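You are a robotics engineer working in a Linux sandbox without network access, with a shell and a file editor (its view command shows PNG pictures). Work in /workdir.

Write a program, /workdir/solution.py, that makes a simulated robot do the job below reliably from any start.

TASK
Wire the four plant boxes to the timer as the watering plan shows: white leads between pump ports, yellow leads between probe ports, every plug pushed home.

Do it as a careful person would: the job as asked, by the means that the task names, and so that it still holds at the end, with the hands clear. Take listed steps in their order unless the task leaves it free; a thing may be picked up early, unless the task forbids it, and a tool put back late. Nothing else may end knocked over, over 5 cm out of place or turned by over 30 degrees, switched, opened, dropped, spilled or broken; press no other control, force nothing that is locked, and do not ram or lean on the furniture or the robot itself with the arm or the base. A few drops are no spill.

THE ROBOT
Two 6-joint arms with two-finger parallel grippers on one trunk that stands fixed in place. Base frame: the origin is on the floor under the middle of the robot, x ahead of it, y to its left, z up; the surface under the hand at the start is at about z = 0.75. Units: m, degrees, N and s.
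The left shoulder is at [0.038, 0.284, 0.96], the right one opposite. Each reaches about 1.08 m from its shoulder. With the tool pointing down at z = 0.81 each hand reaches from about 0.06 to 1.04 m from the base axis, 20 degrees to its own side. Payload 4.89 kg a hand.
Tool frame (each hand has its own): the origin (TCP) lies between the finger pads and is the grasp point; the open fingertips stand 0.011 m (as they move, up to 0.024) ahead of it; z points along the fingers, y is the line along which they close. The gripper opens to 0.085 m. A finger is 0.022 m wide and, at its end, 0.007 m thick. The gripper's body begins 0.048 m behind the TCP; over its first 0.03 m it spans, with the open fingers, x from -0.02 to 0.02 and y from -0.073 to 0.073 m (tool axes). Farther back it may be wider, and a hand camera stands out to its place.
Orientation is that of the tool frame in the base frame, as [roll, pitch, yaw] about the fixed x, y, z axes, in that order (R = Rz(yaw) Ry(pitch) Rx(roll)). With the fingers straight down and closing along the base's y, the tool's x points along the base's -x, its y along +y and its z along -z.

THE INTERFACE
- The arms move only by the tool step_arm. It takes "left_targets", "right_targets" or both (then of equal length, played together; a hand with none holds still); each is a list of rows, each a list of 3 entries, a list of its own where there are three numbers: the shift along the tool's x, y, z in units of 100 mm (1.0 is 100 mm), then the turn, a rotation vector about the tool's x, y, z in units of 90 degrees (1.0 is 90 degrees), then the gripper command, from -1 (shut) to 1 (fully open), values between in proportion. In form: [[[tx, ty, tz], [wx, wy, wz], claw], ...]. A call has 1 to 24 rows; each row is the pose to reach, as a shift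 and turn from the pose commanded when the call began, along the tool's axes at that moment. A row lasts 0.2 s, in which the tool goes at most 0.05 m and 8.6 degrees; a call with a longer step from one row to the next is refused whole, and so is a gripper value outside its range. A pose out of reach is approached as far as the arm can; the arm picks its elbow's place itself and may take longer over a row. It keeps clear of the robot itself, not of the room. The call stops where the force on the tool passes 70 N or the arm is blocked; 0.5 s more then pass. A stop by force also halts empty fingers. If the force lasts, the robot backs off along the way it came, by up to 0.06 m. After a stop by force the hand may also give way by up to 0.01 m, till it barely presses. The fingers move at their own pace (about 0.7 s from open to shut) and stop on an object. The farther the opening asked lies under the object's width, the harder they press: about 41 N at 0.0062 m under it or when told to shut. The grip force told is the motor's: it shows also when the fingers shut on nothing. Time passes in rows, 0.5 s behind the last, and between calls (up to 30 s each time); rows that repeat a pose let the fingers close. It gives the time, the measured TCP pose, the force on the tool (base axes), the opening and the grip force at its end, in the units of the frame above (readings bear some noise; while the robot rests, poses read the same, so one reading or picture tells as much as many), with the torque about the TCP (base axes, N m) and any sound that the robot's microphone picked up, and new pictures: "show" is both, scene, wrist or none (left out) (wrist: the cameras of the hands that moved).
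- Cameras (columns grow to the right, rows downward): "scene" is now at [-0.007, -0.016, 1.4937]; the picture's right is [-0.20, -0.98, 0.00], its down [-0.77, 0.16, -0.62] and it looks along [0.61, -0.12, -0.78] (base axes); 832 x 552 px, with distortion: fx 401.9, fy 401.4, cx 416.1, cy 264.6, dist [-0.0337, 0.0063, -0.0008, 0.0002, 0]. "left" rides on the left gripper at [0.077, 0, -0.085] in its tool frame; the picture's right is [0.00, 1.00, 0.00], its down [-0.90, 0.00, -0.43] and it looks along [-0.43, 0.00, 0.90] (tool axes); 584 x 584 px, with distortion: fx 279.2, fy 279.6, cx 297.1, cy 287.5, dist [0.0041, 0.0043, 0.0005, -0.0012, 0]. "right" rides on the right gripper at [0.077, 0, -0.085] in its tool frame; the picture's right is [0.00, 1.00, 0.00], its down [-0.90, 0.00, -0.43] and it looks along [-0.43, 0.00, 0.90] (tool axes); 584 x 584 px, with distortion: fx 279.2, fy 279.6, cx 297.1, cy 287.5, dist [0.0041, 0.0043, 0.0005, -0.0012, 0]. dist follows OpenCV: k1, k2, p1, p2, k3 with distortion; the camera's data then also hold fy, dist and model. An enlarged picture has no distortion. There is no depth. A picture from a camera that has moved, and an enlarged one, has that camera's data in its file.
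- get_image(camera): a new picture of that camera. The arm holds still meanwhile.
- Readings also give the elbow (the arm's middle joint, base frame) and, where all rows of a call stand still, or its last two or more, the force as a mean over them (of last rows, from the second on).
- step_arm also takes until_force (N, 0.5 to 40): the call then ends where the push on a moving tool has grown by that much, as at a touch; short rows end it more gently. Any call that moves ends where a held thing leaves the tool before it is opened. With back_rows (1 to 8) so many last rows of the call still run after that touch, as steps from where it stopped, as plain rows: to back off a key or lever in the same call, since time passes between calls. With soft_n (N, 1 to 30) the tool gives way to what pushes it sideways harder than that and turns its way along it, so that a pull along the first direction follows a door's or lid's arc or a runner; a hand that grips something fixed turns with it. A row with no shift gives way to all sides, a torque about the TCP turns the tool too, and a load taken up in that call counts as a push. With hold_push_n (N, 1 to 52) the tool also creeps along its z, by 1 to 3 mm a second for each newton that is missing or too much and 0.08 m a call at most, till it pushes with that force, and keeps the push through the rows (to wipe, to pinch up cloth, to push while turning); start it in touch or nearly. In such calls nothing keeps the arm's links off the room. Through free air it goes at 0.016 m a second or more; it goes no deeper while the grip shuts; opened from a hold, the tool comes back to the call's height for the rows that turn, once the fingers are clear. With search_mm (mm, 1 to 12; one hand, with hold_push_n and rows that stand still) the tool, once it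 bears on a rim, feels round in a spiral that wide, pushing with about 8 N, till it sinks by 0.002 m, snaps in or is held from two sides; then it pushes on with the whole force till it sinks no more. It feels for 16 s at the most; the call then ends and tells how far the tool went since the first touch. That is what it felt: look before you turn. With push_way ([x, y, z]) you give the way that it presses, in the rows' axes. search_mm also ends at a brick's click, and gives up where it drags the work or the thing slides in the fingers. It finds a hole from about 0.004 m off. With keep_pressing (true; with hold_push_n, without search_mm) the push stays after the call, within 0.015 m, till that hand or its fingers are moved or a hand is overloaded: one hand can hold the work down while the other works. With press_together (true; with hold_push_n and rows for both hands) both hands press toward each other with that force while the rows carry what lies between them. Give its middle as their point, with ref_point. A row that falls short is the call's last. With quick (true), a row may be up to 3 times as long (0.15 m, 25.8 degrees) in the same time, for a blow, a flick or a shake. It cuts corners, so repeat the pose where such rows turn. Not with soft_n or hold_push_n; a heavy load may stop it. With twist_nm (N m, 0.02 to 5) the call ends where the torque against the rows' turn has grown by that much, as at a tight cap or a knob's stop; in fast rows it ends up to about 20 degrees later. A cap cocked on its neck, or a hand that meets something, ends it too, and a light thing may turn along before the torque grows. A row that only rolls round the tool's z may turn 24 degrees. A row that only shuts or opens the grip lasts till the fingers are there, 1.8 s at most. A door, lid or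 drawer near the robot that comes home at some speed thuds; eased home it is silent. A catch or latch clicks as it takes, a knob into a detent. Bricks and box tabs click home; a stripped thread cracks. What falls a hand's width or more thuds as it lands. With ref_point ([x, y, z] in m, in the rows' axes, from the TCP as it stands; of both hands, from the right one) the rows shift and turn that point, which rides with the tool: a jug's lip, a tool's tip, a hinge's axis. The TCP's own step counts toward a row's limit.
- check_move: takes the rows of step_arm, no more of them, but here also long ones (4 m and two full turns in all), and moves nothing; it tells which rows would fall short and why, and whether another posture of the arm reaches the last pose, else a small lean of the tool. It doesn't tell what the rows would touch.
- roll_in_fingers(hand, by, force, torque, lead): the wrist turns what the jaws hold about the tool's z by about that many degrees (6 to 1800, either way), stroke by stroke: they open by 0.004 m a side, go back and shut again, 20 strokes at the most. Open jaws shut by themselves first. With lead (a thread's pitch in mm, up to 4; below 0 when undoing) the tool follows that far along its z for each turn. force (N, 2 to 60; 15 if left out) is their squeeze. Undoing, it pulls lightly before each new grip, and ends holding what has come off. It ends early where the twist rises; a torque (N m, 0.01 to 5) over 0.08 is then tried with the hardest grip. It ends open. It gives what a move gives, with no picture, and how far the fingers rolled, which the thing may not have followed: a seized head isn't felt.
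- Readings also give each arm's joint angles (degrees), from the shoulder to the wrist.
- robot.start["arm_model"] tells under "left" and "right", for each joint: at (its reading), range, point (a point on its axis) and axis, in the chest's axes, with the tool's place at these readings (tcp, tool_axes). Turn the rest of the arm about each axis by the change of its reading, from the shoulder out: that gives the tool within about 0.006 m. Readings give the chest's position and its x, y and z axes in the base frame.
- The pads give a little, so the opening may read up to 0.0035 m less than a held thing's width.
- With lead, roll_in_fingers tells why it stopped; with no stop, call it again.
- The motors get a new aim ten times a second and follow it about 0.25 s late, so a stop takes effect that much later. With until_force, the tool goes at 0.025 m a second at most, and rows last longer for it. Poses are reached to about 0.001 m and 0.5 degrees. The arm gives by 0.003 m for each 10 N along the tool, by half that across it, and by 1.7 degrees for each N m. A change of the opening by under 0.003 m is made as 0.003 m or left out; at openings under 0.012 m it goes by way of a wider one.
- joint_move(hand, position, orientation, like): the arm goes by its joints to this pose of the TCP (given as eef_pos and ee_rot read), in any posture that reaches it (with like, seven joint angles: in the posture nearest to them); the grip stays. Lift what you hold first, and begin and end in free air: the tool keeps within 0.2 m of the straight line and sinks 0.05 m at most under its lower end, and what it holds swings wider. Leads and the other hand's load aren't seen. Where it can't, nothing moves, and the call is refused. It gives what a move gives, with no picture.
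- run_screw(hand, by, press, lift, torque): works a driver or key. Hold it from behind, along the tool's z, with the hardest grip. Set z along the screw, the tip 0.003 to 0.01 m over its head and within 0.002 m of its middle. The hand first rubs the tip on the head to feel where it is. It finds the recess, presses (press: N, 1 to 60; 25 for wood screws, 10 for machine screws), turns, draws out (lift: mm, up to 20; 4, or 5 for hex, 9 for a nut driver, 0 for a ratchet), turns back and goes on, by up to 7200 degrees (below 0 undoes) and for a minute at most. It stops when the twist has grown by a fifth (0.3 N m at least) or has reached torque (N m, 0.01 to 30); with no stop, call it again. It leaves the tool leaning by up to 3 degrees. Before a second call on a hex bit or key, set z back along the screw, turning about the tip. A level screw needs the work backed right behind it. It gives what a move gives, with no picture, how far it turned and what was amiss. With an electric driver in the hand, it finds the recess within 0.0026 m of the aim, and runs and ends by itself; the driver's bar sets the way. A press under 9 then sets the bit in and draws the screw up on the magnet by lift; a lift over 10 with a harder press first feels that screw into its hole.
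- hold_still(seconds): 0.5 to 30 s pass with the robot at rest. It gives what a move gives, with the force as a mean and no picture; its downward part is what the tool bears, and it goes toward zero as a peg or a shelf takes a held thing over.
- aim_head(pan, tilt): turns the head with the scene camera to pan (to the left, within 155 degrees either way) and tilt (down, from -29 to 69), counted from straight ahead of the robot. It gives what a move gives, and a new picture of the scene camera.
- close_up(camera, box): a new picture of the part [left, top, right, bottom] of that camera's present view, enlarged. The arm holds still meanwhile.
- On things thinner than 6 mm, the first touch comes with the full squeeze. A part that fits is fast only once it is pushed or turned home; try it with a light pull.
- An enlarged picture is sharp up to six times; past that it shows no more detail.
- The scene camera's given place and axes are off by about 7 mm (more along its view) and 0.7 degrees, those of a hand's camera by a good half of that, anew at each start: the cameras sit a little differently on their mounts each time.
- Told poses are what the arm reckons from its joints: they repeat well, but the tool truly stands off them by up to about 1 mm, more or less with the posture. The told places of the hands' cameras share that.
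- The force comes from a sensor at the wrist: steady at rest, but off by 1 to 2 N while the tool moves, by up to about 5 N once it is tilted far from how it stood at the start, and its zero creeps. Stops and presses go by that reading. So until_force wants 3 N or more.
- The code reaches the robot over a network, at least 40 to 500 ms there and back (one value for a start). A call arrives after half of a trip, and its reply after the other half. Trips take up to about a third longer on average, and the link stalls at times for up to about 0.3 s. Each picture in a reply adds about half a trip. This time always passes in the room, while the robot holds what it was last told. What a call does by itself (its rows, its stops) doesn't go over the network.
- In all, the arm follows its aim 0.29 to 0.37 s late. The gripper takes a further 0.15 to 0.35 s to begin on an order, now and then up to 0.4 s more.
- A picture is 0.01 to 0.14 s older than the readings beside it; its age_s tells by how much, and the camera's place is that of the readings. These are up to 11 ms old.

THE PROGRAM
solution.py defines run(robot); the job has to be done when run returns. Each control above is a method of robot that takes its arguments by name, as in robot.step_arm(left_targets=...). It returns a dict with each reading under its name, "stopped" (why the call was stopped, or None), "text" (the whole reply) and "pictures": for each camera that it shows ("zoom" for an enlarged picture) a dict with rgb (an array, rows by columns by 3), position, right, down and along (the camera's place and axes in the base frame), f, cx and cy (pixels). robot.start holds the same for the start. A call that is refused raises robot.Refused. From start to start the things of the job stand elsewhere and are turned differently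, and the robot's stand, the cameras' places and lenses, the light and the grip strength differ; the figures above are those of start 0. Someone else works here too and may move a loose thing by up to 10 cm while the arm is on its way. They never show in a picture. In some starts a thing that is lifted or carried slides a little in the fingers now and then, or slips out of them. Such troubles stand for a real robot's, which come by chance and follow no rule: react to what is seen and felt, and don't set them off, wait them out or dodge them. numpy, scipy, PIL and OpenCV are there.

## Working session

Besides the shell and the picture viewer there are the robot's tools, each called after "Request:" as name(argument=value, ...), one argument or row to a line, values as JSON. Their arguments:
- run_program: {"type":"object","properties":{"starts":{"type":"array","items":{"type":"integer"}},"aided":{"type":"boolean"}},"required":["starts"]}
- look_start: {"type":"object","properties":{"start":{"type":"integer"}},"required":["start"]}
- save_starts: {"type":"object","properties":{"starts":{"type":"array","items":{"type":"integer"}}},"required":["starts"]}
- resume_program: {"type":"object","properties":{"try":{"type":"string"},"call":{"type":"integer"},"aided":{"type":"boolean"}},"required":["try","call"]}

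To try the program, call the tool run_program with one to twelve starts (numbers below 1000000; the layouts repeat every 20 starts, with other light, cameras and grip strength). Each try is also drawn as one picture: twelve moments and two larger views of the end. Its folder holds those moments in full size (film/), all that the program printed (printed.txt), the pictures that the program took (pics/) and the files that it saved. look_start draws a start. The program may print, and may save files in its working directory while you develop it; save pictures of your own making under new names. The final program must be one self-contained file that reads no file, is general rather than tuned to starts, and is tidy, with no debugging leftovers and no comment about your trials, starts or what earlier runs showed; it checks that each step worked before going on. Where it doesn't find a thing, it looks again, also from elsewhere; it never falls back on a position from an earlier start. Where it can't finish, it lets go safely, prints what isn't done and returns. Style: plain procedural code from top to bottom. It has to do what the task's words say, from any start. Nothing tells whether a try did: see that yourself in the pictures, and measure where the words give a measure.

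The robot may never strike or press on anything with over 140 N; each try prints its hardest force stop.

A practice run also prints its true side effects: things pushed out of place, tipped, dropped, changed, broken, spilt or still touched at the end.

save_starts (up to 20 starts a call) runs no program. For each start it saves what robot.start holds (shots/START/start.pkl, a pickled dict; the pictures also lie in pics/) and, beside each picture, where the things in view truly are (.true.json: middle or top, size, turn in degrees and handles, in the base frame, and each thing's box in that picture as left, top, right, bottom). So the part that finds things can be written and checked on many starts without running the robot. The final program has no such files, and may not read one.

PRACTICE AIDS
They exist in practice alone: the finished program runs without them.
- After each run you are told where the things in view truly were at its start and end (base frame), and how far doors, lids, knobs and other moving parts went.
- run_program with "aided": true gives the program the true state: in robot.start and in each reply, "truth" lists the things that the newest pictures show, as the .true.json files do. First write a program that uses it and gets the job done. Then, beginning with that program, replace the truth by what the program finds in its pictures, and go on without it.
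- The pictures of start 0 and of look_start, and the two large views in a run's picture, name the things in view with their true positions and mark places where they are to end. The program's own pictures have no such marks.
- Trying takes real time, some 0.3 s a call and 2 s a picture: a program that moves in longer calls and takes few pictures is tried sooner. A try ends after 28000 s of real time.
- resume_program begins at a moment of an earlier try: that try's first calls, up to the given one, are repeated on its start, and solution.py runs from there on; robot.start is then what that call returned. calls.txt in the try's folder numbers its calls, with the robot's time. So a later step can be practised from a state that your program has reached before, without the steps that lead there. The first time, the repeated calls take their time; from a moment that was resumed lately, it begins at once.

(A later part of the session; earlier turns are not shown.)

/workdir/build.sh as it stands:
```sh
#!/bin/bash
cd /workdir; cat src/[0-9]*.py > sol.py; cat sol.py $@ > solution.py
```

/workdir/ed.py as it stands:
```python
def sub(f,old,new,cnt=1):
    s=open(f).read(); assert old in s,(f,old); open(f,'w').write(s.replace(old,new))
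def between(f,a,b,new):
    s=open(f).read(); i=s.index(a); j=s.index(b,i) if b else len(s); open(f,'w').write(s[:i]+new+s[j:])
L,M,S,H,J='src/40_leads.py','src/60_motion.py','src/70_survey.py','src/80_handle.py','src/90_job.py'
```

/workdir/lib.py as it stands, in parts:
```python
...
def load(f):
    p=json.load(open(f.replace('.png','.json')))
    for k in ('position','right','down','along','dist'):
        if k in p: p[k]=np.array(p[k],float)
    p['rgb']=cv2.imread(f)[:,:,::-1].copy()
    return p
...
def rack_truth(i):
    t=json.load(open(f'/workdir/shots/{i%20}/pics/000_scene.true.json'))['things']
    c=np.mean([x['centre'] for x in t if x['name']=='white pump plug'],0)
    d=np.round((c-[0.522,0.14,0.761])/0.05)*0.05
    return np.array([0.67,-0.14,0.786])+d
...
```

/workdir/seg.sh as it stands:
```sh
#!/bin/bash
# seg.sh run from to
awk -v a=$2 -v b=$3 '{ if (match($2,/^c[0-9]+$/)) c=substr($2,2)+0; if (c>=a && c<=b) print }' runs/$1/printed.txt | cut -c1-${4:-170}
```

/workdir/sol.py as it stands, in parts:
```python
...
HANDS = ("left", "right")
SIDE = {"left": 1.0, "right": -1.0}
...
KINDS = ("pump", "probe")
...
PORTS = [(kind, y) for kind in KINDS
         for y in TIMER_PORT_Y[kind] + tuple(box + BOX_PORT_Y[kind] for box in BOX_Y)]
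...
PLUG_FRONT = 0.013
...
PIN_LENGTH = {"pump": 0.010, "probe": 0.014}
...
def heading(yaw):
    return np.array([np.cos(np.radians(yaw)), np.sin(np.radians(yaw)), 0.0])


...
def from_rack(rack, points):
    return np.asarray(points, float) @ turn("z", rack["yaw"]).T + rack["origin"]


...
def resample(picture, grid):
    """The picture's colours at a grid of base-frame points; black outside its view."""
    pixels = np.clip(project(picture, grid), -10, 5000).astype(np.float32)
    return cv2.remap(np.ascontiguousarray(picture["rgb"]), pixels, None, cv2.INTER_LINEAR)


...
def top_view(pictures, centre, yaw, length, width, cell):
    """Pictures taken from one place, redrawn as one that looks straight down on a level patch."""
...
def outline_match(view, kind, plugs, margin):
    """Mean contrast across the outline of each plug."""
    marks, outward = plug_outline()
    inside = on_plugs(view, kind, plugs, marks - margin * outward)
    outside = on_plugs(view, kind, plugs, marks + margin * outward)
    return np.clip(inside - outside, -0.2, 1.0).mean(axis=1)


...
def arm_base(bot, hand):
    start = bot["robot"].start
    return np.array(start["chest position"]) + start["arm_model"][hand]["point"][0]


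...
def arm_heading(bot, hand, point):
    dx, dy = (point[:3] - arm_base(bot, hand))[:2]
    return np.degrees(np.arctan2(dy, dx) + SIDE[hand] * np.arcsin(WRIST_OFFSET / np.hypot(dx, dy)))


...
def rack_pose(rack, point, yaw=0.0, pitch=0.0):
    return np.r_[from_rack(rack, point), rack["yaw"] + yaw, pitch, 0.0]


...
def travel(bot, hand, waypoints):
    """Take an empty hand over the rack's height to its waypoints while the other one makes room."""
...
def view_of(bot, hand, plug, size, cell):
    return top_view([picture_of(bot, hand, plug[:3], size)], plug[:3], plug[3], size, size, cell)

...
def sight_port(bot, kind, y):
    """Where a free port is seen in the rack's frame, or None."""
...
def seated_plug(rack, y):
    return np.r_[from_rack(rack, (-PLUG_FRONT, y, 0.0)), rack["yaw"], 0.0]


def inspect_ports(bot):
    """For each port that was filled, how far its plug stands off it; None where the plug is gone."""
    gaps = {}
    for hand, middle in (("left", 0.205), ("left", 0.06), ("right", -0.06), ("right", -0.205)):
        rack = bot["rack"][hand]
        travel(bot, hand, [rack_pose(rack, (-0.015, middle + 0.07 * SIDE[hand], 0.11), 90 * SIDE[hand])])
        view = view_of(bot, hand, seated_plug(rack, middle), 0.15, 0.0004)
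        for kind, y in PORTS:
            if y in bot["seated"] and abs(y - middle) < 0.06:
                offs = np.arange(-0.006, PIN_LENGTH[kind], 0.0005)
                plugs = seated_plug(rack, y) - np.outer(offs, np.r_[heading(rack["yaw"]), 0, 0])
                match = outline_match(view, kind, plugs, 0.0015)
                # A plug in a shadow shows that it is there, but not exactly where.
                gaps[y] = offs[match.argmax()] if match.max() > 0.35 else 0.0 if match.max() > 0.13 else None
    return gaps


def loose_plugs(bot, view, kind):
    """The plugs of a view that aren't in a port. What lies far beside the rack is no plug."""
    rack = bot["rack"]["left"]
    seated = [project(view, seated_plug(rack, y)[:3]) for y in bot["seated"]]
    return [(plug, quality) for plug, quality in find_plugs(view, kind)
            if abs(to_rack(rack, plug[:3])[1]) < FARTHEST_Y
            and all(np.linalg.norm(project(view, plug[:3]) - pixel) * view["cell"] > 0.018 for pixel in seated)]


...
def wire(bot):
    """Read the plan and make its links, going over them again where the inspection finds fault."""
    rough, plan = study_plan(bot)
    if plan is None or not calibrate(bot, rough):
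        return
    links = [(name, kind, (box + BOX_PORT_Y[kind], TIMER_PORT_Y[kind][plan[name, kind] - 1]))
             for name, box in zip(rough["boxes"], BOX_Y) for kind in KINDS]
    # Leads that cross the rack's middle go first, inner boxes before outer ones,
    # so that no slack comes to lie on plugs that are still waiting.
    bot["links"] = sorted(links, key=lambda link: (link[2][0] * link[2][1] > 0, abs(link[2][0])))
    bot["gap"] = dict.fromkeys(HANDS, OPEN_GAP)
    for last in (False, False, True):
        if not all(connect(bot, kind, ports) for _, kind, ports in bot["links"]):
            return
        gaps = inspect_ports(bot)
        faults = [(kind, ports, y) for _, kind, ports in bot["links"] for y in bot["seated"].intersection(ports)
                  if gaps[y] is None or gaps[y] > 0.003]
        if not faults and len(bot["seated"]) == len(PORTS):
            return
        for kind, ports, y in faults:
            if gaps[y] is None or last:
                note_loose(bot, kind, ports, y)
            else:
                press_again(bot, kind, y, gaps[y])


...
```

Request:
resume_program(
  try="022_start5",
  call=469,
)

```text
start 5: the program ran to its end; ended at 1567 s after 63 calls; force stops 0; side effects: none; picture: runs/024_start5/film.png
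truly, at the start (base frame, m): white pump lead middle [0.441, 0.37, 0.758]; white pump plug middle [0.411, 0.256, 0.761], turned 175.0 degrees; white pump plug middle [0.449, 0.253, 0.761], turned 175.0 degrees; white pump lead middle [0.489, 0.331, 0.758]; white pump plug middle [0.48, 0.448, 0.761], turned -5.0 degrees; white pump plug middle [0.518, 0.445, 0.761], turned -5.0 degrees; white pump lead middle [0.544, 0.361, 0.758]; white pump plug middle [0.515, 0.247, 0.761], turned 175.0 degrees; white pump plug middle [0.553, 0.244, 0.761], turned 175.0 degrees; white pump lead middle [0.593, 0.322, 0.758]; white pump plug middle [0.584, 0.439, 0.761], turned -5.0 degrees; white pump plug middle [0.622, 0.436, 0.761], turned -5.0 degrees; yellow probe lead middle [0.442, -0.244, 0.758]; yellow probe plug middle [0.418, -0.126, 0.761], turned 2.0 degrees; yellow probe plug middle [0.456, -0.125, 0.761], turned 2.0 degrees; yellow probe lead middle [0.492, -0.207, 0.758]
truly, at the end (base frame, m): white pump lead middle [0.584, -0.032, 0.775]; white pump plug middle [0.657, 0.104, 0.786], turned -89.0 degrees; white pump plug middle [0.657, -0.167, 0.786], turned -94.0 degrees; white pump lead middle [0.565, 0.227, 0.776]; white pump plug middle [0.657, 0.135, 0.786], turned -91.0 degrees; white pump plug middle [0.657, 0.318, 0.786], turned -89.0 degrees; white pump lead middle [0.561, 0.036, 0.767]; white pump plug middle [0.657, -0.092, 0.786], turned -91.0 degrees; white pump plug middle [0.652, 0.164, 0.785], turned -88.0 degrees; white pump lead middle [0.589, 0.186, 0.778]; white pump plug middle [0.657, 0.074, 0.786], turned -89.0 degrees; white pump plug middle [0.651, 0.245, 0.787], turned -94.0 degrees; yellow probe lead middle [0.586, 0.151, 0.775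]; yellow probe plug middle [0.659, 0.015, 0.786], turned -90.0 degrees; yellow probe plug middle [0.659, 0.286, 0.786], turned -89.0 degrees; yellow probe lead middle [0.566, -0.106, 0.777]
```

```bash
cd /workdir; ./build.sh; cat runs/024_start5/printed.txt | cut -c1-200 | grep -v '^ *$'; cat > ti.py <<'E'
import pickle,sys,numpy as np,cv2,sol
from sol import *
out=pickle.load(open(sys.argv[1],'rb')); ims=[]
for o in out:
    rack=o['rack']; pl=seated_plug(rack,o['middle'])
    view=top_view([o['pic']],pl[:3],pl[3],0.15,0.15,0.0004)
    res=[]
    for kind,y in sorted(PORTS,key=lambda p:-p[1]):
        if abs(y-o['middle'])<0.06:
            offs=np.arange(-0.006,PIN_LENGTH[kind],0.0005)
            plugs=seated_plug(rack,y)-np.outer(offs,np.r_[heading(rack['yaw']),0,0])
            m=outline_match(view,kind,plugs,0.0015); res.append(f'{y*1000:.0f}: {offs[m.argmax()]*1000:.1f} ({m.max():.2f})')
    print(o['yaw'],o['ok'],res)
    rgb=resample(o['pic'],view['grid'])[100:290]
    lk=(np.clip(np.dstack([view['pump']+view['probe'],view['pump']+view['probe'],view['pump']]),0,1)*255).astype(np.uint8)[100:290]
    ims.append(np.vstack([rgb,lk])[:,:,::-1])
cv2.imwrite('v/a.png',np.vstack([np.hstack(ims[k::3]) for k in range(3)]))
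E
python3 ti.py runs/024_start5/insp.pkl
```

```text
1537 c30  sight_port (probe, -0.2590) -> None
1539 c32  sight_port (pump, -0.2270) -> None
1540 c34  sight_port (probe, -0.1840) -> None
1542 c36  sight_port (pump, -0.1520) -> None
1544 c38  sight_port (probe, -0.1050) -> None
1546 c40  sight_port (probe, -0.0750) -> None
1547 c42  sight_port (probe, -0.0450) -> None
1549 c44  sight_port (probe, -0.0150) -> None
1553 c46  sight_port (pump, 0.0150) -> None
1555 c48  sight_port (pump, 0.0450) -> None
1556 c50  sight_port (pump, 0.0750) -> None
1558 c52  sight_port (pump, 0.1050) -> None
1559 c54  sight_port (probe, 0.1520) -> None
1561 c56  sight_port (pump, 0.1840) -> None
1562 c58  sight_port (probe, 0.2270) -> None
1564 c60  sight_port (pump, 0.2590) -> None
rack now {origin:[0.6608 0.0683 0.7860],yaw:4.0000,boxes:(FERN, LILY, PILEA, POTHOS)}
real 108.64715147018433
90.0 True ['259: 0.0 (0.78)', '227: 0.0 (0.78)', '184: 4.0 (0.32)', '152: 0.0 (0.89)']
140.0 True ['259: 0.0 (0.72)', '227: -1.5 (0.75)', '184: 3.5 (0.38)', '152: -0.5 (0.85)']
-90.0 True ['259: 0.0 (0.74)', '227: -1.0 (0.74)', '184: 4.5 (0.48)', '152: -0.5 (0.76)']
90.0 True ['105: 5.0 (0.80)', '75: 1.0 (0.76)', '45: 0.5 (0.74)', '15: 1.0 (0.77)']
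140.0 True ['105: 4.5 (0.73)', '75: 0.5 (0.74)', '45: 0.5 (0.70)', '15: 0.5 (0.75)']
-90.0 True ['105: 4.5 (0.50)', '75: 0.0 (0.72)', '45: 0.5 (0.76)', '15: 0.0 (0.64)']
-90.0 True ['-15: -1.0 (0.86)', '-45: -1.0 (0.86)', '-75: -1.5 (0.83)', '-105: -1.0 (0.81)']
-140.0 True ['-15: -1.0 (0.95)', '-45: -1.5 (0.94)', '-75: -1.5 (0.87)', '-105: -1.0 (0.84)']
90.0 True ['-15: 0.0 (0.80)', '-45: -0.5 (0.81)', '-75: -0.5 (0.82)', '-105: 0.0 (0.80)']
-90.0 True ['-152: 0.5 (0.71)', '-184: 0.0 (0.95)', '-227: 0.5 (0.81)', '-259: -0.5 (0.88)']
-140.0 True ['-152: -1.5 (0.69)', '-184: -0.5 (0.96)', '-227: -1.0 (0.82)', '-259: -0.5 (0.87)']
90.0 True ['-152: 0.0 (0.65)', '-184: 0.0 (0.84)', '-227: 0.0 (0.85)', '-259: 0.0 (0.88)']
```

View /workdir/v/a.png

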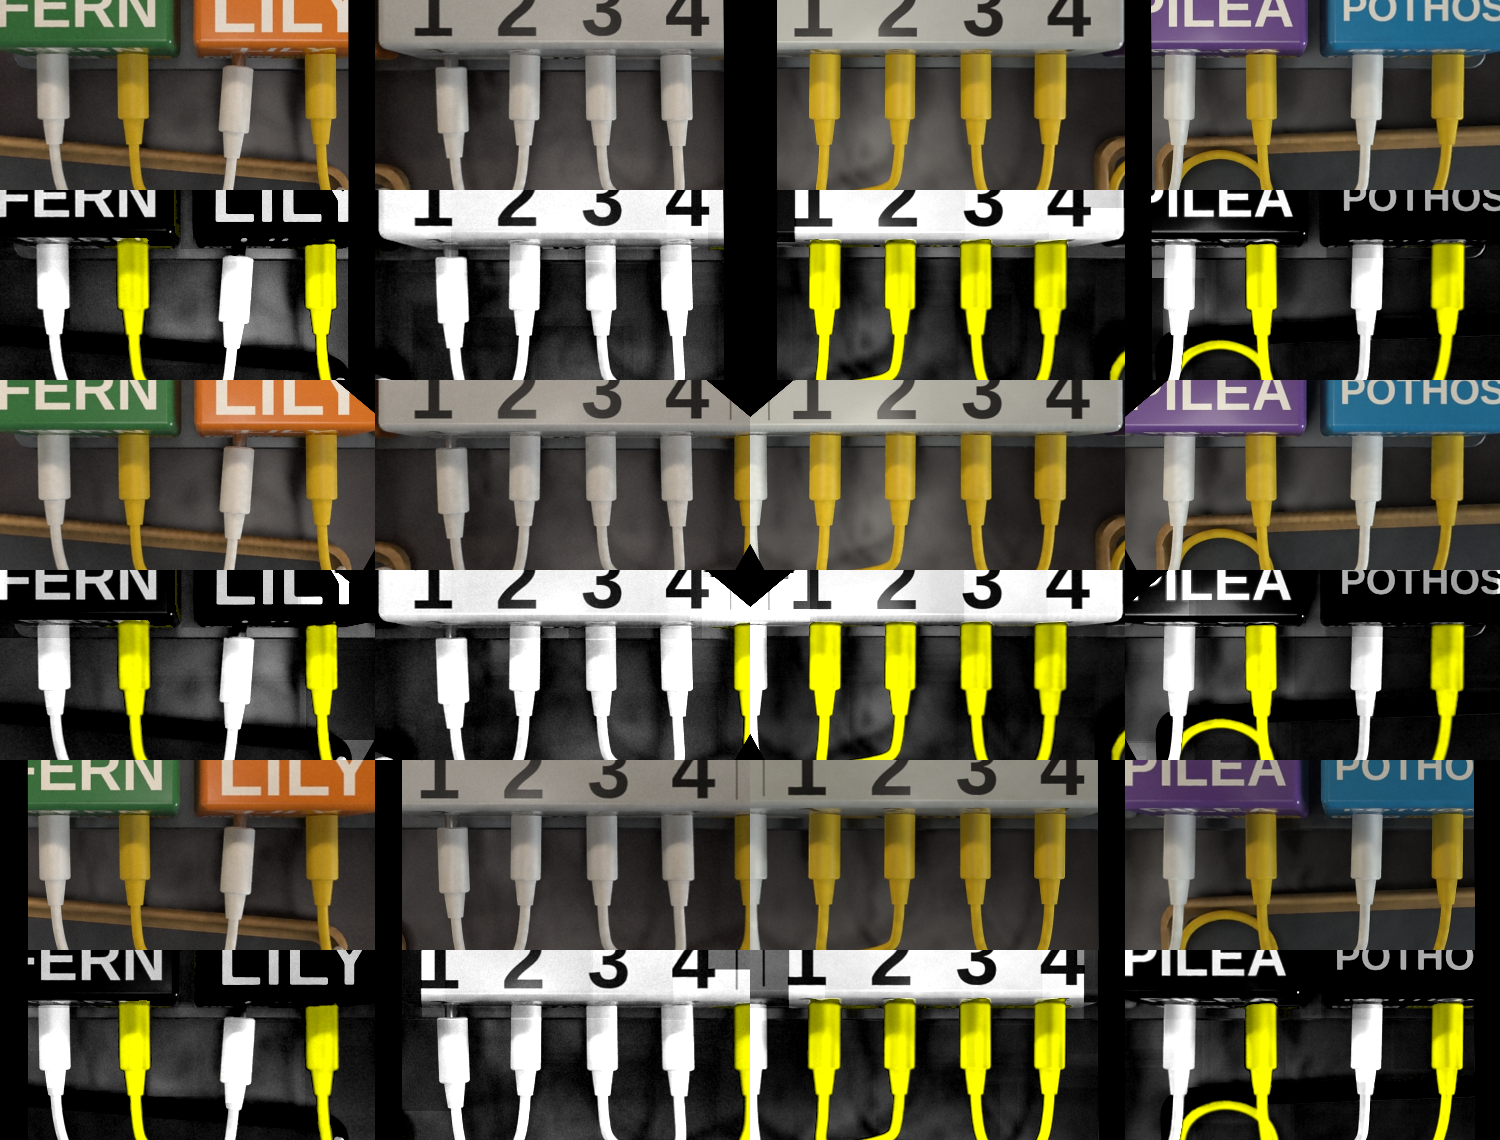

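```bash
cd /workdir && python3 - <<'E'
from ed import *
between(S,'def inspect_ports(bot):','def loose_plugs','''def stand_off(view, rack, kind, y):
    """How far the plug at the port at y stands off it, or None if the view doesn't show it clearly."""
    gaps, sides, yaws = np.mgrid[-0.006:PIN_LENGTH[kind]:0.0005, -0.003:0.0031:0.0005, -8:9:2].reshape(3, -1)
    plugs = np.c_[from_rack(rack, np.c_[-PLUG_FRONT - gaps, y + sides, 0 * gaps]), rack["yaw"] + yaws, 0 * yaws]
    rough, fine = (outline_match(view, kind, plugs, margin) for margin in (0.0015, 0.0006))
    return gaps[np.argmax(rough + fine)] if rough.max() > 0.45 else None


def inspect_ports(bot):
    """For each port that was filled, how far its plug stands off it; None where the plug is gone."""
    gaps = {}
    for hand, middle in (("left", 0.205), ("left", 0.06), ("right", -0.06), ("right", -0.205)):
        rack = bot["rack"][hand]
        unclear = [(kind, y) for kind, y in PORTS if y in bot["seated"] and abs(y - middle) < 0.06]
        for side in (SIDE[hand], -SIDE[hand]):
            if unclear:
                travel(bot, hand, [rack_pose(rack, (-0.015, middle + 0.07 * side, 0.11), 90 * side)])
                view = view_of(bot, hand, seated_plug(rack, middle), 0.15, 0.0004)
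                gaps.update({y: stand_off(view, rack, kind, y) for kind, y in unclear})
                unclear = [(kind, y) for kind, y in unclear if gaps[y] is None]
        # A plug in a deep shadow still hides its hole.
        for kind, y in unclear:
            hole = sight_port(bot, kind, y)
            if hole is None or abs(hole[1] - y) > 0.006:
                gaps[y] = 0.0
    return gaps


''')
sub(J,'gaps[y] > 0.003]','gaps[y] > 0.0022]')
E
./build.sh; cat > ti2.py <<'E'
import pickle,sys,numpy as np,time
from sol import *
for f in sys.argv[1:]:
  for o in pickle.load(open(f,'rb')):
    rack=o['rack']; pl=seated_plug(rack,o['middle']); t=time.time()
    view=top_view([o['pic']],pl[:3],pl[3],0.15,0.15,0.0004)
    F=lambda g:None if g is None else round(g*1000,1)
    P=[(k,y) for k,y in sorted(PORTS,key=lambda p:-p[1]) if abs(y-o['middle'])<0.06]
    print(o['yaw'],[F(stand_off(view,rack,k,y)) for k,y in P],'between',[F(stand_off(view,rack,kk,y-0.015)) for k,y in P[:3] for kk in KINDS],round(time.time()-t,2))
E
python3 ti2.py runs/024_start5/insp.pkl; ls runs/019_start60/pics 2>/dev/null | wc -l; ls runs/015_start35/pics 2>/dev/null | wc -l
```

```text
90.0 [np.float64(0.0), np.float64(0.0), np.float64(5.5), np.float64(-0.5)] between [None, None, None, None, None, None] 0.36
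140.0 [np.float64(0.5), np.float64(0.0), np.float64(5.0), np.float64(-0.5)] between [None, None, None, None, None, None] 0.32
-90.0 [np.float64(0.0), np.float64(0.0), np.float64(5.0), np.float64(-0.5)] between [None, None, None, None, None, None] 0.31
90.0 [np.float64(5.5), np.float64(0.5), np.float64(0.5), np.float64(1.0)] between [None, None, None, None, None, None] 0.3
140.0 [np.float64(5.0), np.float64(0.5), np.float64(0.0), np.float64(0.5)] between [None, None, None, None, None, None] 0.25
-90.0 [np.float64(4.5), np.float64(0.0), np.float64(0.0), np.float64(0.0)] between [None, None, None, None, None, None] 0.25
-90.0 [np.float64(-0.5), np.float64(-1.0), np.float64(-0.5), np.float64(-0.5)] between [None, None, None, None, None, None] 0.33
-140.0 [np.float64(-1.0), np.float64(-1.0), np.float64(-1.0), np.float64(-1.0)] between [None, None, None, None, None, None] 0.33
90.0 [np.float64(0.0), np.float64(0.0), np.float64(0.0), np.float64(0.0)] between [None, None, None, None, None, None] 0.34
-90.0 [np.float64(0.0), np.float64(-0.5), np.float64(0.5), np.float64(-0.5)] between [None, None, None, None, None, None] 0.33
-140.0 [np.float64(0.0), np.float64(-0.5), np.float64(0.0), np.float64(-0.5)] between [None, None, None, None, None, None] 0.32
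90.0 [np.float64(0.0), np.float64(0.0), np.float64(0.0), np.float64(-0.5)] between [None, None, None, None, None, None] 0.28
0
0
```

```bash
cd /workdir && python3 -c "
from lib import *
print({i:rack_truth(i)[:2].round(2).tolist() for i in range(20)})"; ./build.sh dev.py inj.py; python3 -c "import solution"; cp -r src src_025
```

```text
{0: [0.67, -0.14], 1: [0.77, 0.01], 2: [0.67, -0.09], 3: [0.72, -0.09], 4: [0.72, -0.04], 5: [0.67, 0.06], 6: [0.67, 0.01], 7: [0.77, 0.01], 8: [0.67, -0.09], 9: [0.77, -0.09], 10: [0.67, 0.01], 11: [0.77, 0.06], 12: [0.82, -0.09], 13: [0.77, -0.04], 14: [0.72, -0.09], 15: [0.67, 0.06], 16: [0.67, -0.09], 17: [0.72, 0.01], 18: [0.72, 0.01], 19: [0.72, 0.06]}
```

Request:
run_program(
  starts=[5,9,11,12,13,32],
  aided=true,
)

```text
start 5: the program ran to its end; ended at 1359 s after 432 calls; force stops 0; side effects: none; picture: runs/025_start5/film.png
truly, at the start (base frame, m): white pump lead middle [0.441, 0.37, 0.758]; white pump plug middle [0.411, 0.256, 0.761], turned 175.0 degrees; white pump plug middle [0.449, 0.253, 0.761], turned 175.0 degrees; white pump lead middle [0.489, 0.331, 0.758]; white pump plug middle [0.48, 0.448, 0.761], turned -5.0 degrees; white pump plug middle [0.518, 0.445, 0.761], turned -5.0 degrees; white pump lead middle [0.544, 0.361, 0.758]; white pump plug middle [0.515, 0.247, 0.761], turned 175.0 degrees; white pump plug middle [0.553, 0.244, 0.761], turned 175.0 degrees; white pump lead middle [0.593, 0.322, 0.758]; white pump plug middle [0.584, 0.439, 0.761], turned -5.0 degrees; white pump plug middle [0.622, 0.436, 0.761], turned -5.0 degrees; yellow probe lead middle [0.442, -0.244, 0.758]; yellow probe plug middle [0.418, -0.126, 0.761], turned 2.0 degrees; yellow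 probe plug middle [0.456, -0.125, 0.761], turned 2.0 degrees; yellow probe lead middle [0.492, -0.207, 0.758]
truly, at the end (base frame, m): white pump lead middle [0.588, -0.031, 0.774]; white pump plug middle [0.657, 0.104, 0.786], turned -89.0 degrees; white pump plug middle [0.657, -0.167, 0.786], turned -92.0 degrees; white pump lead middle [0.564, 0.227, 0.776]; white pump plug middle [0.657, 0.135, 0.786], turned -91.0 degrees; white pump plug middle [0.657, 0.318, 0.786], turned -89.0 degrees; white pump lead middle [0.564, 0.038, 0.766]; white pump plug middle [0.657, -0.092, 0.786], turned -92.0 degrees; white pump plug middle [0.657, 0.164, 0.785], turned -89.0 degrees; white pump lead middle [0.591, 0.184, 0.776]; white pump plug middle [0.657, 0.075, 0.787], turned -90.0 degrees; white pump plug middle [0.657, 0.244, 0.786], turned -90.0 degrees; yellow probe lead middle [0.589, 0.15, 0.774]; yellow probe plug middle [0.659, 0.015, 0.786], turned -90.0 degrees; yellow probe plug middle [0.659, 0.286, 0.786], turned -89.0 degrees; yellow probe lead middle [0.566, -0.106, 0.776]

start 9: the program ran to its end; ended at 1426 s after 452 calls; force stops 0; side effects: none; picture: runs/025_start9/film.png
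truly, at the start (base frame, m): white pump lead middle [0.544, 0.207, 0.758]; white pump plug middle [0.525, 0.091, 0.761], turned 180.0 degrees; white pump plug middle [0.563, 0.091, 0.761], turned 180.0 degrees; white pump lead middle [0.596, 0.172, 0.758]; white pump plug middle [0.577, 0.288, 0.761], turned 0.0 degrees; white pump plug middle [0.615, 0.288, 0.761], turned 0.0 degrees; white pump lead middle [0.648, 0.207, 0.758]; white pump plug middle [0.629, 0.091, 0.761], turned 180.0 degrees; white pump plug middle [0.667, 0.091, 0.761], turned 180.0 degrees; white pump lead middle [0.7, 0.172, 0.758]; white pump plug middle [0.681, 0.288, 0.761], turned 0.0 degrees; white pump plug middle [0.719, 0.288, 0.761], turned 0.0 degrees; yellow probe lead middle [0.544, -0.388, 0.758]; yellow probe plug middle [0.525, -0.269, 0.761], turned 0.0 degrees; yellow probe plug middle [0.563, -0.269, 0.761], turned 0.0 degrees; yellow probe lead middle [0.596, -0.353, 0.758]
truly, at the end (base frame, m): white pump lead middle [0.691, -0.181, 0.774]; white pump plug middle [0.757, -0.045, 0.785], turned -90.0 degrees; white pump plug middle [0.757, -0.317, 0.786], turned -92.0 degrees; white pump lead middle [0.666, 0.076, 0.775]; white pump plug middle [0.757, -0.015, 0.786], turned -92.0 degrees; white pump plug middle [0.757, 0.168, 0.786], turned -88.0 degrees; white pump lead middle [0.664, -0.112, 0.765]; white pump plug middle [0.757, -0.242, 0.786], turned -92.0 degrees; white pump plug middle [0.757, 0.014, 0.785], turned -88.0 degrees; white pump lead middle [0.697, 0.034, 0.775]; white pump plug middle [0.757, -0.075, 0.787], turned -90.0 degrees; white pump plug middle [0.757, 0.094, 0.786], turned -91.0 degrees; yellow probe lead middle [0.695, 0.0, 0.775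]; yellow probe plug middle [0.759, 0.136, 0.786], turned 91.0 degrees; yellow probe plug middle [0.759, -0.135, 0.786], turned 90.0 degrees; yellow probe lead middle [0.665, -0.256, 0.776]

start 11: the program ran to its end; ended at 1457 s after 444 calls; force stops 0; side effects: none; picture: runs/025_start11/film.png
truly, at the start (base frame, m): white pump lead middle [0.542, 0.353, 0.758]; white pump plug middle [0.517, 0.238, 0.761], turned 177.0 degrees; white pump plug middle [0.555, 0.237, 0.761], turned 177.0 degrees; white pump lead middle [0.592, 0.316, 0.758]; white pump plug middle [0.578, 0.433, 0.761], turned -3.0 degrees; white pump plug middle [0.616, 0.431, 0.761], turned -3.0 degrees; white pump lead middle [0.646, 0.349, 0.758]; white pump plug middle [0.621, 0.234, 0.761], turned 177.0 degrees; white pump plug middle [0.659, 0.232, 0.761], turned 177.0 degrees; white pump lead middle [0.696, 0.311, 0.758]; white pump plug middle [0.682, 0.428, 0.761], turned -3.0 degrees; white pump plug middle [0.72, 0.427, 0.761], turned -3.0 degrees; yellow probe lead middle [0.544, -0.238, 0.758]; yellow probe plug middle [0.525, -0.119, 0.761], turned 0.0 degrees; yellow probe plug middle [0.563, -0.119, 0.761], turned 0.0 degrees; yellow probe lead middle [0.596, -0.203, 0.758]
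truly, at the end (base frame, m): white pump lead middle [0.704, -0.037, 0.779]; white pump plug middle [0.764, 0.103, 0.786], turned -87.0 degrees; white pump plug middle [0.772, -0.168, 0.786], turned -89.0 degrees; white pump lead middle [0.67, 0.223, 0.774]; white pump plug middle [0.763, 0.134, 0.786], turned -90.0 degrees; white pump plug middle [0.757, 0.318, 0.786], turned -90.0 degrees; white pump lead middle [0.672, 0.037, 0.767]; white pump plug middle [0.769, -0.093, 0.785], turned -90.0 degrees; white pump plug middle [0.762, 0.163, 0.786], turned -86.0 degrees; white pump lead middle [0.698, 0.182, 0.777]; white pump plug middle [0.765, 0.073, 0.787], turned -88.0 degrees; white pump plug middle [0.76, 0.243, 0.786], turned -89.0 degrees; yellow probe lead middle [0.681, 0.137, 0.771]; yellow probe plug middle [0.761, 0.285, 0.786], turned -88.0 degrees; yellow probe plug middle [0.769, 0.013, 0.786], turned -88.0 degrees; yellow probe lead middle [0.68, -0.11, 0.776]

start 12: the program ran to its end; ended at 1447 s after 461 calls; force stops 0; side effects: none; picture: runs/025_start12/film.png
truly, at the start (base frame, m): white pump lead middle [0.594, 0.207, 0.758]; white pump plug middle [0.575, 0.091, 0.761], turned 180.0 degrees; white pump plug middle [0.613, 0.091, 0.761], turned 180.0 degrees; white pump lead middle [0.646, 0.172, 0.758]; white pump plug middle [0.627, 0.288, 0.761], turned 0.0 degrees; white pump plug middle [0.665, 0.288, 0.761], turned 0.0 degrees; white pump lead middle [0.698, 0.207, 0.758]; white pump plug middle [0.679, 0.091, 0.761], turned 180.0 degrees; white pump plug middle [0.717, 0.091, 0.761], turned 180.0 degrees; white pump lead middle [0.75, 0.172, 0.758]; white pump plug middle [0.731, 0.288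, 0.761], turned 0.0 degrees; white pump plug middle [0.769, 0.288, 0.761], turned 0.0 degrees; yellow probe lead middle [0.59, -0.393, 0.758]; yellow probe plug middle [0.562, -0.276, 0.761], turned 4.0 degrees; yellow probe plug middle [0.6, -0.274, 0.761], turned 4.0 degrees; yellow probe lead middle [0.639, -0.354, 0.758]
truly, at the end (base frame, m): white pump lead middle [0.739, -0.181, 0.776]; white pump plug middle [0.807, -0.046, 0.785], turned -88.0 degrees; white pump plug middle [0.807, -0.317, 0.786], turned -92.0 degrees; white pump lead middle [0.713, 0.077, 0.778]; white pump plug middle [0.807, -0.015, 0.786], turned -91.0 degrees; white pump plug middle [0.807, 0.168, 0.786], turned -89.0 degrees; white pump lead middle [0.714, -0.113, 0.766]; white pump plug middle [0.807, -0.242, 0.786], turned -91.0 degrees; white pump plug middle [0.807, 0.014, 0.786], turned -88.0 degrees; white pump lead middle [0.723, 0.026, 0.783]; white pump plug middle [0.807, -0.075, 0.786], turned 91.0 degrees; white pump plug middle [0.807, 0.093, 0.786], turned -89.0 degrees; yellow probe lead middle [0.742, 0.002, 0.775]; yellow probe plug middle [0.809, -0.135, 0.786], turned -91.0 degrees; yellow probe plug middle [0.809, 0.136, 0.786], turned -89.0 degrees; yellow probe lead middle [0.716, -0.256, 0.776]

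start 13: the program ran to its end; ended at 1662 s after 507 calls; force stops 0; side effects: none; picture: runs/025_start13/film.png
truly, at the start (base frame, m): white pump lead middle [0.539, 0.26, 0.758]; white pump plug middle [0.515, 0.145, 0.761], turned 178.0 degrees; white pump plug middle [0.553, 0.144, 0.761], turned 178.0 degrees; white pump lead middle [0.589, 0.223, 0.758]; white pump plug middle [0.575, 0.34, 0.761], turned -2.0 degrees; white pump plug middle [0.613, 0.339, 0.761], turned -2.0 degrees; white pump lead middle [0.643, 0.256, 0.758]; white pump plug middle [0.619, 0.141, 0.761], turned 178.0 degrees; white pump plug middle [0.657, 0.139, 0.761], turned 178.0 degrees; white pump lead middle [0.693, 0.219, 0.758]; white pump plug middle [0.679, 0.336, 0.761], turned -2.0 degrees; white pump plug middle [0.717, 0.335, 0.761], turned -2.0 degrees; yellow probe lead middle [0.546, -0.343, 0.758]; yellow probe plug middle [0.52, -0.226, 0.761], turned 3.0 degrees; yellow probe plug middle [0.558, -0.224, 0.761], turned 3.0 degrees; yellow probe lead middle [0.596, -0.305, 0.758]
truly, at the end (base frame, m): white pump lead middle [0.691, -0.132, 0.775]; white pump plug middle [0.757, 0.004, 0.785], turned -89.0 degrees; white pump plug middle [0.757, -0.267, 0.786], turned -92.0 degrees; white pump lead middle [0.665, 0.127, 0.775]; white pump plug middle [0.757, 0.035, 0.786], turned -92.0 degrees; white pump plug middle [0.757, 0.218, 0.786], turned -89.0 degrees; white pump lead middle [0.669, -0.06, 0.77]; white pump plug middle [0.757, 0.064, 0.786], turned 89.0 degrees; white pump plug middle [0.757, -0.192, 0.786], turned -92.0 degrees; white pump lead middle [0.693, 0.085, 0.778]; white pump plug middle [0.757, -0.025,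 0.787], turned -90.0 degrees; white pump plug middle [0.757, 0.144, 0.786], turned -91.0 degrees; yellow probe lead middle [0.679, 0.047, 0.775]; yellow probe plug middle [0.759, 0.186, 0.786], turned 90.0 degrees; yellow probe plug middle [0.759, -0.085, 0.786], turned -89.0 degrees; yellow probe lead middle [0.666, -0.206, 0.776]

start 32: the program ran to its end; ended at 1595 s after 515 calls; force stops 0; side effects: none; picture: runs/025_start32/film.png
truly, at the start (base frame, m): white pump lead middle [0.594, 0.207, 0.758]; white pump plug middle [0.575, 0.091, 0.761], turned -180.0 degrees; white pump plug middle [0.613, 0.091, 0.761], turned 180.0 degrees; white pump lead middle [0.646, 0.172, 0.758]; white pump plug middle [0.627, 0.289, 0.761], turned 0.0 degrees; white pump plug middle [0.665, 0.289, 0.761], turned 0.0 degrees; white pump lead middle [0.698, 0.207, 0.758]; white pump plug middle [0.679, 0.091, 0.761], turned -180.0 degrees; white pump plug middle [0.717, 0.091, 0.761], turned 180.0 degrees; white pump lead middle [0.75, 0.172, 0.758]; white pump plug middle [0.731, 0.289, 0.761], turned 0.0 degrees; white pump plug middle [0.769, 0.289, 0.761], turned 0.0 degrees; yellow probe lead middle [0.591, -0.393, 0.758]; yellow probe plug middle [0.562, -0.276, 0.761], turned 4.0 degrees; yellow probe plug middle [0.6, -0.273, 0.761], turned 4.0 degrees; yellow probe lead middle [0.639, -0.354, 0.758]
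truly, at the end (base frame, m): white pump lead middle [0.721, -0.174, 0.772]; white pump plug middle [0.807, -0.316, 0.786], turned -92.0 degrees; white pump plug middle [0.807, -0.045, 0.786], turned -89.0 degrees; white pump lead middle [0.713, 0.077, 0.778]; white pump plug middle [0.807, -0.015, 0.786], turned -91.0 degrees; white pump plug middle [0.807, 0.169, 0.786], turned -89.0 degrees; white pump lead middle [0.713, -0.111, 0.767]; white pump plug middle [0.807, -0.241, 0.786], turned -92.0 degrees; white pump plug middle [0.807, 0.015, 0.785], turned -89.0 degrees; white pump lead middle [0.722, 0.026, 0.783]; white pump plug middle [0.807, -0.075, 0.786], turned 87.0 degrees; white pump plug middle [0.807, 0.094, 0.786], turned -89.0 degrees; yellow probe lead middle [0.737, 0.001, 0.774]; yellow probe plug middle [0.809, -0.135, 0.786], turned -91.0 degrees; yellow probe plug middle [0.809, 0.137, 0.786], turned -89.0 degrees; yellow probe lead middle [0.716, -0.256, 0.776]
```

```bash
cd /workdir; python3 summ.py runs/025_* | grep -v "^rack now" | sed 's/ ok |/|/g; s/c[0-9]* p[ru] \([-0-9]*[ab]\): [LR] 1[789]\.[0-9]\( lift\)\?\( hold\)\?|/./g' | cut -c1-600; echo; grep -h "mv .* {} " runs/025_*/printed.txt | grep -v HEARD | cut -c1-160 | head; grep -n -B12 -A12 "shift_rack" runs/025_start11/printed.txt | cut -c1-220 | grep -v "  q \[" | head -60
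```

```text
== runs/025_start11
c21 pr -105a: R 18.0 !thud  NOLIFT X | . . . . c117 pr -45a: L 18.5 lift !thud  LOST X | . . . . . . . c286 pr -15b: R 18.2 LOST X | . follow | . . . . 
inspect 4.0 0.5 1.0 0.5 0.5 0.0 0.0 0.5 0.0 0.0 0.0 0.0 5.0 0.0 -0.5 0.0 | AGAIN (pump, -0.1520, 0.0050)None | AGAIN (pump, 0.2590, 0.0040)None | 
inspect 0.5 -2.5 -0.5 -3.5 -5.0 -6.0 -6.0 -6.0 -4.0 -5.0 -6.0 -6.0 0.0 -6.0 -5.0 -6.0 | 
All eight leads are plugged in as the plan shows. | 
== runs/025_start12
c21 pr -105a: R 21.3 !thud  NOLIFT X | . . . . . . . . . c231 pu 15b: L 18.4 lay X | . c268 pr -184a: R 18.0 !thud  LOST X | c286 pr -184a: R 21.7 !thud  LOST X | follow | c309 pr -184a: R 22.6 hold| . . . . . 
inspect 0.0 0.5 0.0 1.0 0.5 0.5 0.5 0.5 0.5 0.0 4.0 0.5 3.5 0.5 -0.5 0.0 | AGAIN (pump, -0.1520, 0.0035)None | AGAIN (probe, -0.0750, 0.0040)None | 
inspect 0.5 0.5 0.5 1.0 0.5 0.5 0.5 0.5 0.5 0.0 0.0 0.5 0.0 0.0 -0.5 -0.5 | 
All eight leads are plugged in as the plan shows. | 
== runs/025_start13
. c50 pr 152b: L 18.2 !thud  LOST X | . c87 pu 105a: L 18.6 !thud  NOLIFT X | c108 pu 105a: L 23.1 lay X | follow | c133 pu 105a: L NOLOC X | follow | . . c194 pr -45a: R 17.6 lift !thud  LOST X | . . . . . . . . . . . . 
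inspect 1.0 -0.5 -2.0 6.0 0.5 0.5 0.5 0.5 -1.0 -1.0 -1.0 -0.5 -0.5 0.0 4.5 -0.5 | AGAIN (probe, 0.1520, 0.0060)None | AGAIN (probe, -0.1840, 0.0045)None | 
inspect 0.5 -0.5 -2.0 -0.5 0.5 0.0 0.0 0.0 -1.5 -1.5 -1.5 -1.0 -1.0 -0.5 -1.0 -0.5 | 
All eight leads are plugged in as the plan shows. | 
== runs/025_start32
. . . . c113 pr -45a: R 17.8 lift !thud  LOST X | c136 pr -45a: R 17.7 !thud  NOLIFT X | follow | . . c214 pu 45a: R 18.4 lift !thud  LOST X | c240 pu 45a: R NOTAKE X | follow | c266 pu 45a: R 22.2 lift| . . c325 pu 15b: L 18.2 lay X | . . . . . . . 
inspect 0.5 0.5 0.5 0.0 5.0 -0.5 -0.5 3.5 0.0 0.0 0.0 0.0 -0.5 0.0 -0.5 0.0 | AGAIN (pump, 0.1050, 0.0050)None | AGAIN (pump, 0.0150, 0.0035)None | 
inspect 0.5 0.5 0.0 -0.5 0.0 0.0 -0.5 -0.5 0.0 0.0 0.0 0.0 -3.5 0.0 -0.5 0.0 | 
All eight leads are plugged in as the plan shows. | 
== runs/025_start5
c21 pr -105a: R 17.7 !thud  NOLIFT X | . c60 pr 152b: L 17.8 !thud  LOST X | . . . . . . c200 pu -227b: R 17.8 !thud  LOST X | . . . . . . . . . 
inspect 0.0 4.5 0.0 -0.5 4.0 0.0 0.0 0.5 -0.5 -0.5 -0.5 0.0 0.0 0.5 -0.5 -0.5 | AGAIN (pump, 0.1050, 0.0040)None | AGAIN (pump, 0.1840, 0.0045)None | 
inspect 0.0 0.0 0.0 0.0 0.5 0.0 0.0 0.5 0.0 -0.5 -0.5 -0.5 0.5 0.5 0.0 -0.5 | 
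All eight leads are plugged in as the plan shows. | 
== runs/025_start9
. . . c84 pu -152b: R 18.2 !thud  LOST X | c104 pu -152b: R 18.5 LOST X | follow | . c145 pr -45a: R 18.3 !thud  NOLIFT X | . . . . . . . . . . . . 
inspect 0.5 0.5 0.5 0.0 0.5 0.5 4.5 0.5 3.5 -0.5 0.0 0.5 0.0 0.0 -1.0 -0.5 | AGAIN (pump, 0.0450, 0.0045)None | AGAIN (probe, -0.0150, 0.0035)None | 
inspect 1.0 1.0 0.5 0.0 0.5 0.5 0.5 0.5 0.0 0.0 0.0 0.5 0.0 0.0 -1.0 -0.5 | 
All eight leads are plugged in as the plan shows. | 

      mv 772.7 left {} [0.7880 0.0034 0.8672 -30.0 20.2 0.0000] [-0.5, -1.6, -0.3] 0.0 25.6   
      mv 957.0 left {} [0.7882 0.0599 0.8685 -30.4 19.9 0.0000] [-0.4, -0.3, 0.6] 0.0 26.2   
      mv 1357.1 left {} [0.7894 0.0598 0.8670 -30.1 20.3 0.0000] [-0.5, -1.2, 0.4] 0.0 28.9   
      mv 1406.2 right {} [0.7880 0.1715 0.8657 30.0 20.1 0.0939] [1.2, 0.6, -0.5] 0.0 28.8   
      mv 507.8 right {} [0.8401 -0.0354 0.8659 29.7 20.2 -0.1877] [-0.3, -0.8, -1.8] 0.0 25.1   
      mv 726.5 right {} [0.8409 -0.0905 0.8659 29.9 20.1 0.0939] [0.6, -0.2, -1.2] 0.0 23.0   
      mv 1009.1 left {} [0.8395 -0.0913 0.8652 -29.9 19.9 -0.1881] [-0.1, -0.2, -0.2] 0.0 24.9   
      mv 1137.4 right {} [0.8413 0.0200 0.8656 29.9 20.2 -0.0938] [0.5, -0.3, -2.1] 0.0 25.1   
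      mv 1353.0 left {} [0.8386 -0.0912 0.8658 -30.2 19.9 -0.0940] [-0.3, 0.0, -0.5] 0.0 24.9   
      mv 1402.2 left {} [0.8385 0.0183 0.8659 -30.2 19.8 -0.1882] [0.0, -0.1, -0.5] 0.0 25.2   
```

```bash
cd /workdir && grep -n -A42 "inspect_ports" runs/025_start11/printed.txt | cut -c1-210 | grep -v "  q \[" | head -34; grep -h "mv .* {} " runs/025_*/printed.txt | grep -v HEARD | grep -v "\] 0.0 [0-9]" | cut -c1-160 | head; grep -h "until_force" runs/025_*/printed.txt | wc -l
```

```text
396:1320 c400  inspect_ports  -> {0.259:0.0040,0.184:0.0005,0.22699999999999998:0.0010,0.15200000000000002:0.0005,0.105:0.0005,0.075:0.0000,0.045:0.0000,0.015:0.0005,-0.015:0.0000,-0.045:0.0000,-0.075:0.0000,-0
397-      mv 1328.8 right {'until_force': 5} [0.7481 -0.0924 0.8039 -0.1000 -0.1000 0.0000] [0.6, 0.1, 0.3] 0.0204 0.1   
398-      mv 1337.8 left {'until_force': 4} [0.7896 0.0601 0.8348 -30.3 20.0 0.0000] [-1.2, -0.6, 1.6] 0.0 28.6   touch
399-      mv 1339.4 left {'hold_push_n': 30} [0.7895 0.0602 0.8348 -30.3 20.5 0.0000] [-7.1, 1.9, 30.2] 0.0 28.2   
400-1339 c406  hold_rack left -> True
401-      mv 1341.3 right {'hold_push_n': 25} [0.7504 -0.0918 0.8038 -0.1927 -1.4 -0.2999] [-25.8, -4.2, 4.6] 0.012 35.6   
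402-1341 c407  press right -> 0.0033
403-      mv 1343.2 right {'hold_push_n': 2} [0.7501 -0.0919 0.8034 -0.0995 -0.3000 -0.1000] [-0.7, -1.1, 0.0] 0.0116 35.3   
404-1343 c408  press right -> 0.0033
405-1348 c411  grip_neck right -> [-0.0260 0.0000 0.0177]
406-      mv 1350.2 right {'hold_push_n': 32} [0.7294 -0.0913 0.8019 -0.0934 -1.9 -0.1999] [-30.8, -2.3, 4.5] 0.008 35.7   
407-1350 c412  press right -> 0.0015
408-      mv 1352.1 right {'hold_push_n': 39} [0.7346 -0.0914 0.8018 0.0000 -1.8 0.0000] [-31.7, -0.8, 3.7] 0.008 35.7   
409-1352 c413  press right -> -0.0037
410-      mv 1353.9 right {'hold_push_n': 46} [0.7456 -0.0926 0.8023 -0.0951 -1.4 -0.1999] [-25.0, -3.9, 2.2] 0.008 35.6  HEARD snap 
411-1354 c414  press right -> -0.0148
412-      mv 1355.8 right {'hold_push_n': 2} [0.7452 -0.0929 0.8024 0.0000 -0.2000 0.0000] [-2.0, -0.5, -0.5] 0.008 35.8   
413-1356 c415  press right -> -0.0148
414-      mv 1357.1 left {} [0.7894 0.0598 0.8670 -30.1 20.3 0.0000] [-0.5, -1.2, 0.4] 0.0 28.9   
415-      mv 1382.6 right {'until_force': 6} [0.4505 -0.4407 0.9998 -0.0990 0.3000 0.2000] [1.0, 0.8, -0.4] 0.0196 0.1   
416-1383 c418  withdraw right -> True
417-1383 c418  press_again (pump, -0.1520, 0.0050) -> None
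418-      mv 1388.6 left {'until_force': 5} [0.7504 0.3193 0.8032 0.1000 -0.2000 0.0000] [-0.3, -0.3, 1.0] 0.02 0.0   
419-      mv 1398.7 right {'until_force': 4} [0.7889 0.1705 0.8351 30.0 20.1 0.0939] [1.1, 0.0, 0.7] 0.0 29.1   touch
420-      mv 1400.3 right {'hold_push_n': 30} [0.7887 0.1704 0.8351 30.1 20.7 0.0000] [-4.0, -3.2, 28.3] 0.0 25.9   
421-1400 c424  hold_rack right -> True
422-      mv 1402.2 left {'hold_push_n': 25} [0.7543 0.3185 0.8031 0.1000 -1.0000 0.0000] [-24.4, 1.1, 4.1] 0.0116 35.5  HEARD snap 
423-1402 c425  press left -> 0.0001
424-      mv 1404.0 left {'hold_push_n': 2} [0.7540 0.3186 0.8028 -0.0000 0.0000 0.0000] [-2.6, -0.6, 1.3] 0.0116 35.7   
425-1404 c426  press left -> 0.0001
426-      mv 1406.2 right {} [0.7880 0.1715 0.8657 30.0 20.1 0.0939] [1.2, 0.6, -0.5] 0.0 28.8   
427-      mv 1428.9 left {'until_force': 6} [0.4502 0.5614 0.9985 0.0003 -0.2000 -0.1000] [-0.2, -0.1, 0.8] 0.0204 0.0   
428-1429 c429  withdraw left -> True
429-1429 c429  press_again (pump, 0.2590, 0.0040) -> None
      mv 397.6 left {} [0.5000 0.0691 0.8752 150.6 0.1000 0.3000] [-0.4, 0.3, -0.1] 0.0209 0.0   
      mv 400.2 left {} [0.4976 0.0663 0.8750 150.1 0.1000 0.3000] [0.0, 0.3, 0.1] 0.0209 0.0   
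705
```

```bash
cd /workdir && ./seg.sh 025_start13 130 160 220 | grep -v "  q \[" | cut -c1-220 | head -24; python3 - <<'E'
import pickle,numpy as np
from sol import *
S=pickle.load(open('shots/13/start.pkl','rb'))
class R: start=S
bot={'robot':R}
for h in HANDS: print(h,arm_base(bot,h),S['arm_model'][h]['range'])
print(arm_heading(bot,'left',np.array([0.5,0.069,0.875])))
E
```

```text
387 c130  sight_port (pump, 0.2590) -> [0.0001 0.2592 0.0000]
387 c130  follow_rack  -> True
389 c133  survey pump -> None
     leads [(None, [(-254, 185, -92), (-216, 183, -91)]), (None, [(-190, -78, -108), (-250, 153, 153)]), (None, [(-156, 381, 88), (-194, 382, 87)]), (None, [(-52, 376, 87), (-90, 378, 87)])]
389 c133 >plug_in (pump, {plugs:([0.5192 0.1136 0.7608 153.0 0.0000], [0.5786 -0.1182 0.7608 -108.0 0.0000]),seen:(True, True),port:None}, (0.1050, -0.1520))
      mv 397.6 left {} [0.5000 0.0691 0.8752 150.6 0.1000 0.3000] [-0.4, 0.3, -0.1] 0.0209 0.0   
      mv 400.2 left {} [0.4976 0.0663 0.8750 150.1 0.1000 0.3000] [0.0, 0.3, 0.1] 0.0209 0.0   
400 c138  locate_plug left -> None
      mv 419.1 left {'until_force': 6} [0.4484 0.4597 0.9991 0.1986 0.2000 -0.4000] [-0.3, -0.1, 0.1] 0.0209 0.0   
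419 c140  withdraw left -> True
419 c140  plug_in pump -> False
424 c144  sight_port (probe, -0.2590) -> [-0.0003 -0.2591 0.0000]
428 c146  sight_port (pump, 0.2590) -> [-0.0000 0.2592 0.0000]
428 c146  follow_rack  -> True
430 c149  survey pump -> None
     leads [(None, [(-254, 185, -92), (-215, 183, -91)]), (None, [(-250, 153, 154), (-190, -78, -107)]), (None, [(-156, 381, 88), (-194, 382, 88)]), (None, [(-52, 376, 87), (-90, 378, 87)])]
430 c149 >plug_in (pump, {plugs:([0.5786 -0.1182 0.7608 -107.0 0.0000], [0.5192 0.1136 0.7608 154.0 0.0000]),seen:(True, True),port:None}, (-0.1520, 0.1050))
      mv 448.3 right {'until_force': 6} [0.5796 -0.1202 0.8092 -106.9 -3.4 -0.0998] [0.6, 0.5, 0.3] 0.0203 0.1   
     TRUE [0.579, -0.122, 0.757] 163.0 87 vs [0.5795 -0.1225 0.7566 -106.9 -3.6]
448 c159  locate_plug right -> ([0.5796 -0.1225 0.7565 -106.9 -3.6], ({..}, {..}))
      mv 451.3 right {'until_force': 5} [0.5800 -0.1205 0.7744 -106.9 -3.4 0.0000] [0.0, 1.2, 1.4] 0.0203 0.1   
left [0.0599 0.4202 0.9599] [[-170.0, 170.0], [-95.0, 112.0], [0.0, 0.0], [2.0, 164.0], [-66.0, 273.0], [-170.0, 170.0], [-175.0, 175.0]]
right [ 0.0599 -0.4198  0.9599] [[-170.0, 170.0], [-95.0, 112.0], [0.0, 0.0], [2.0, 164.0], [-66.0, 273.0], [-170.0, 170.0], [-175.0, 175.0]]
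-24.926810099702422
```

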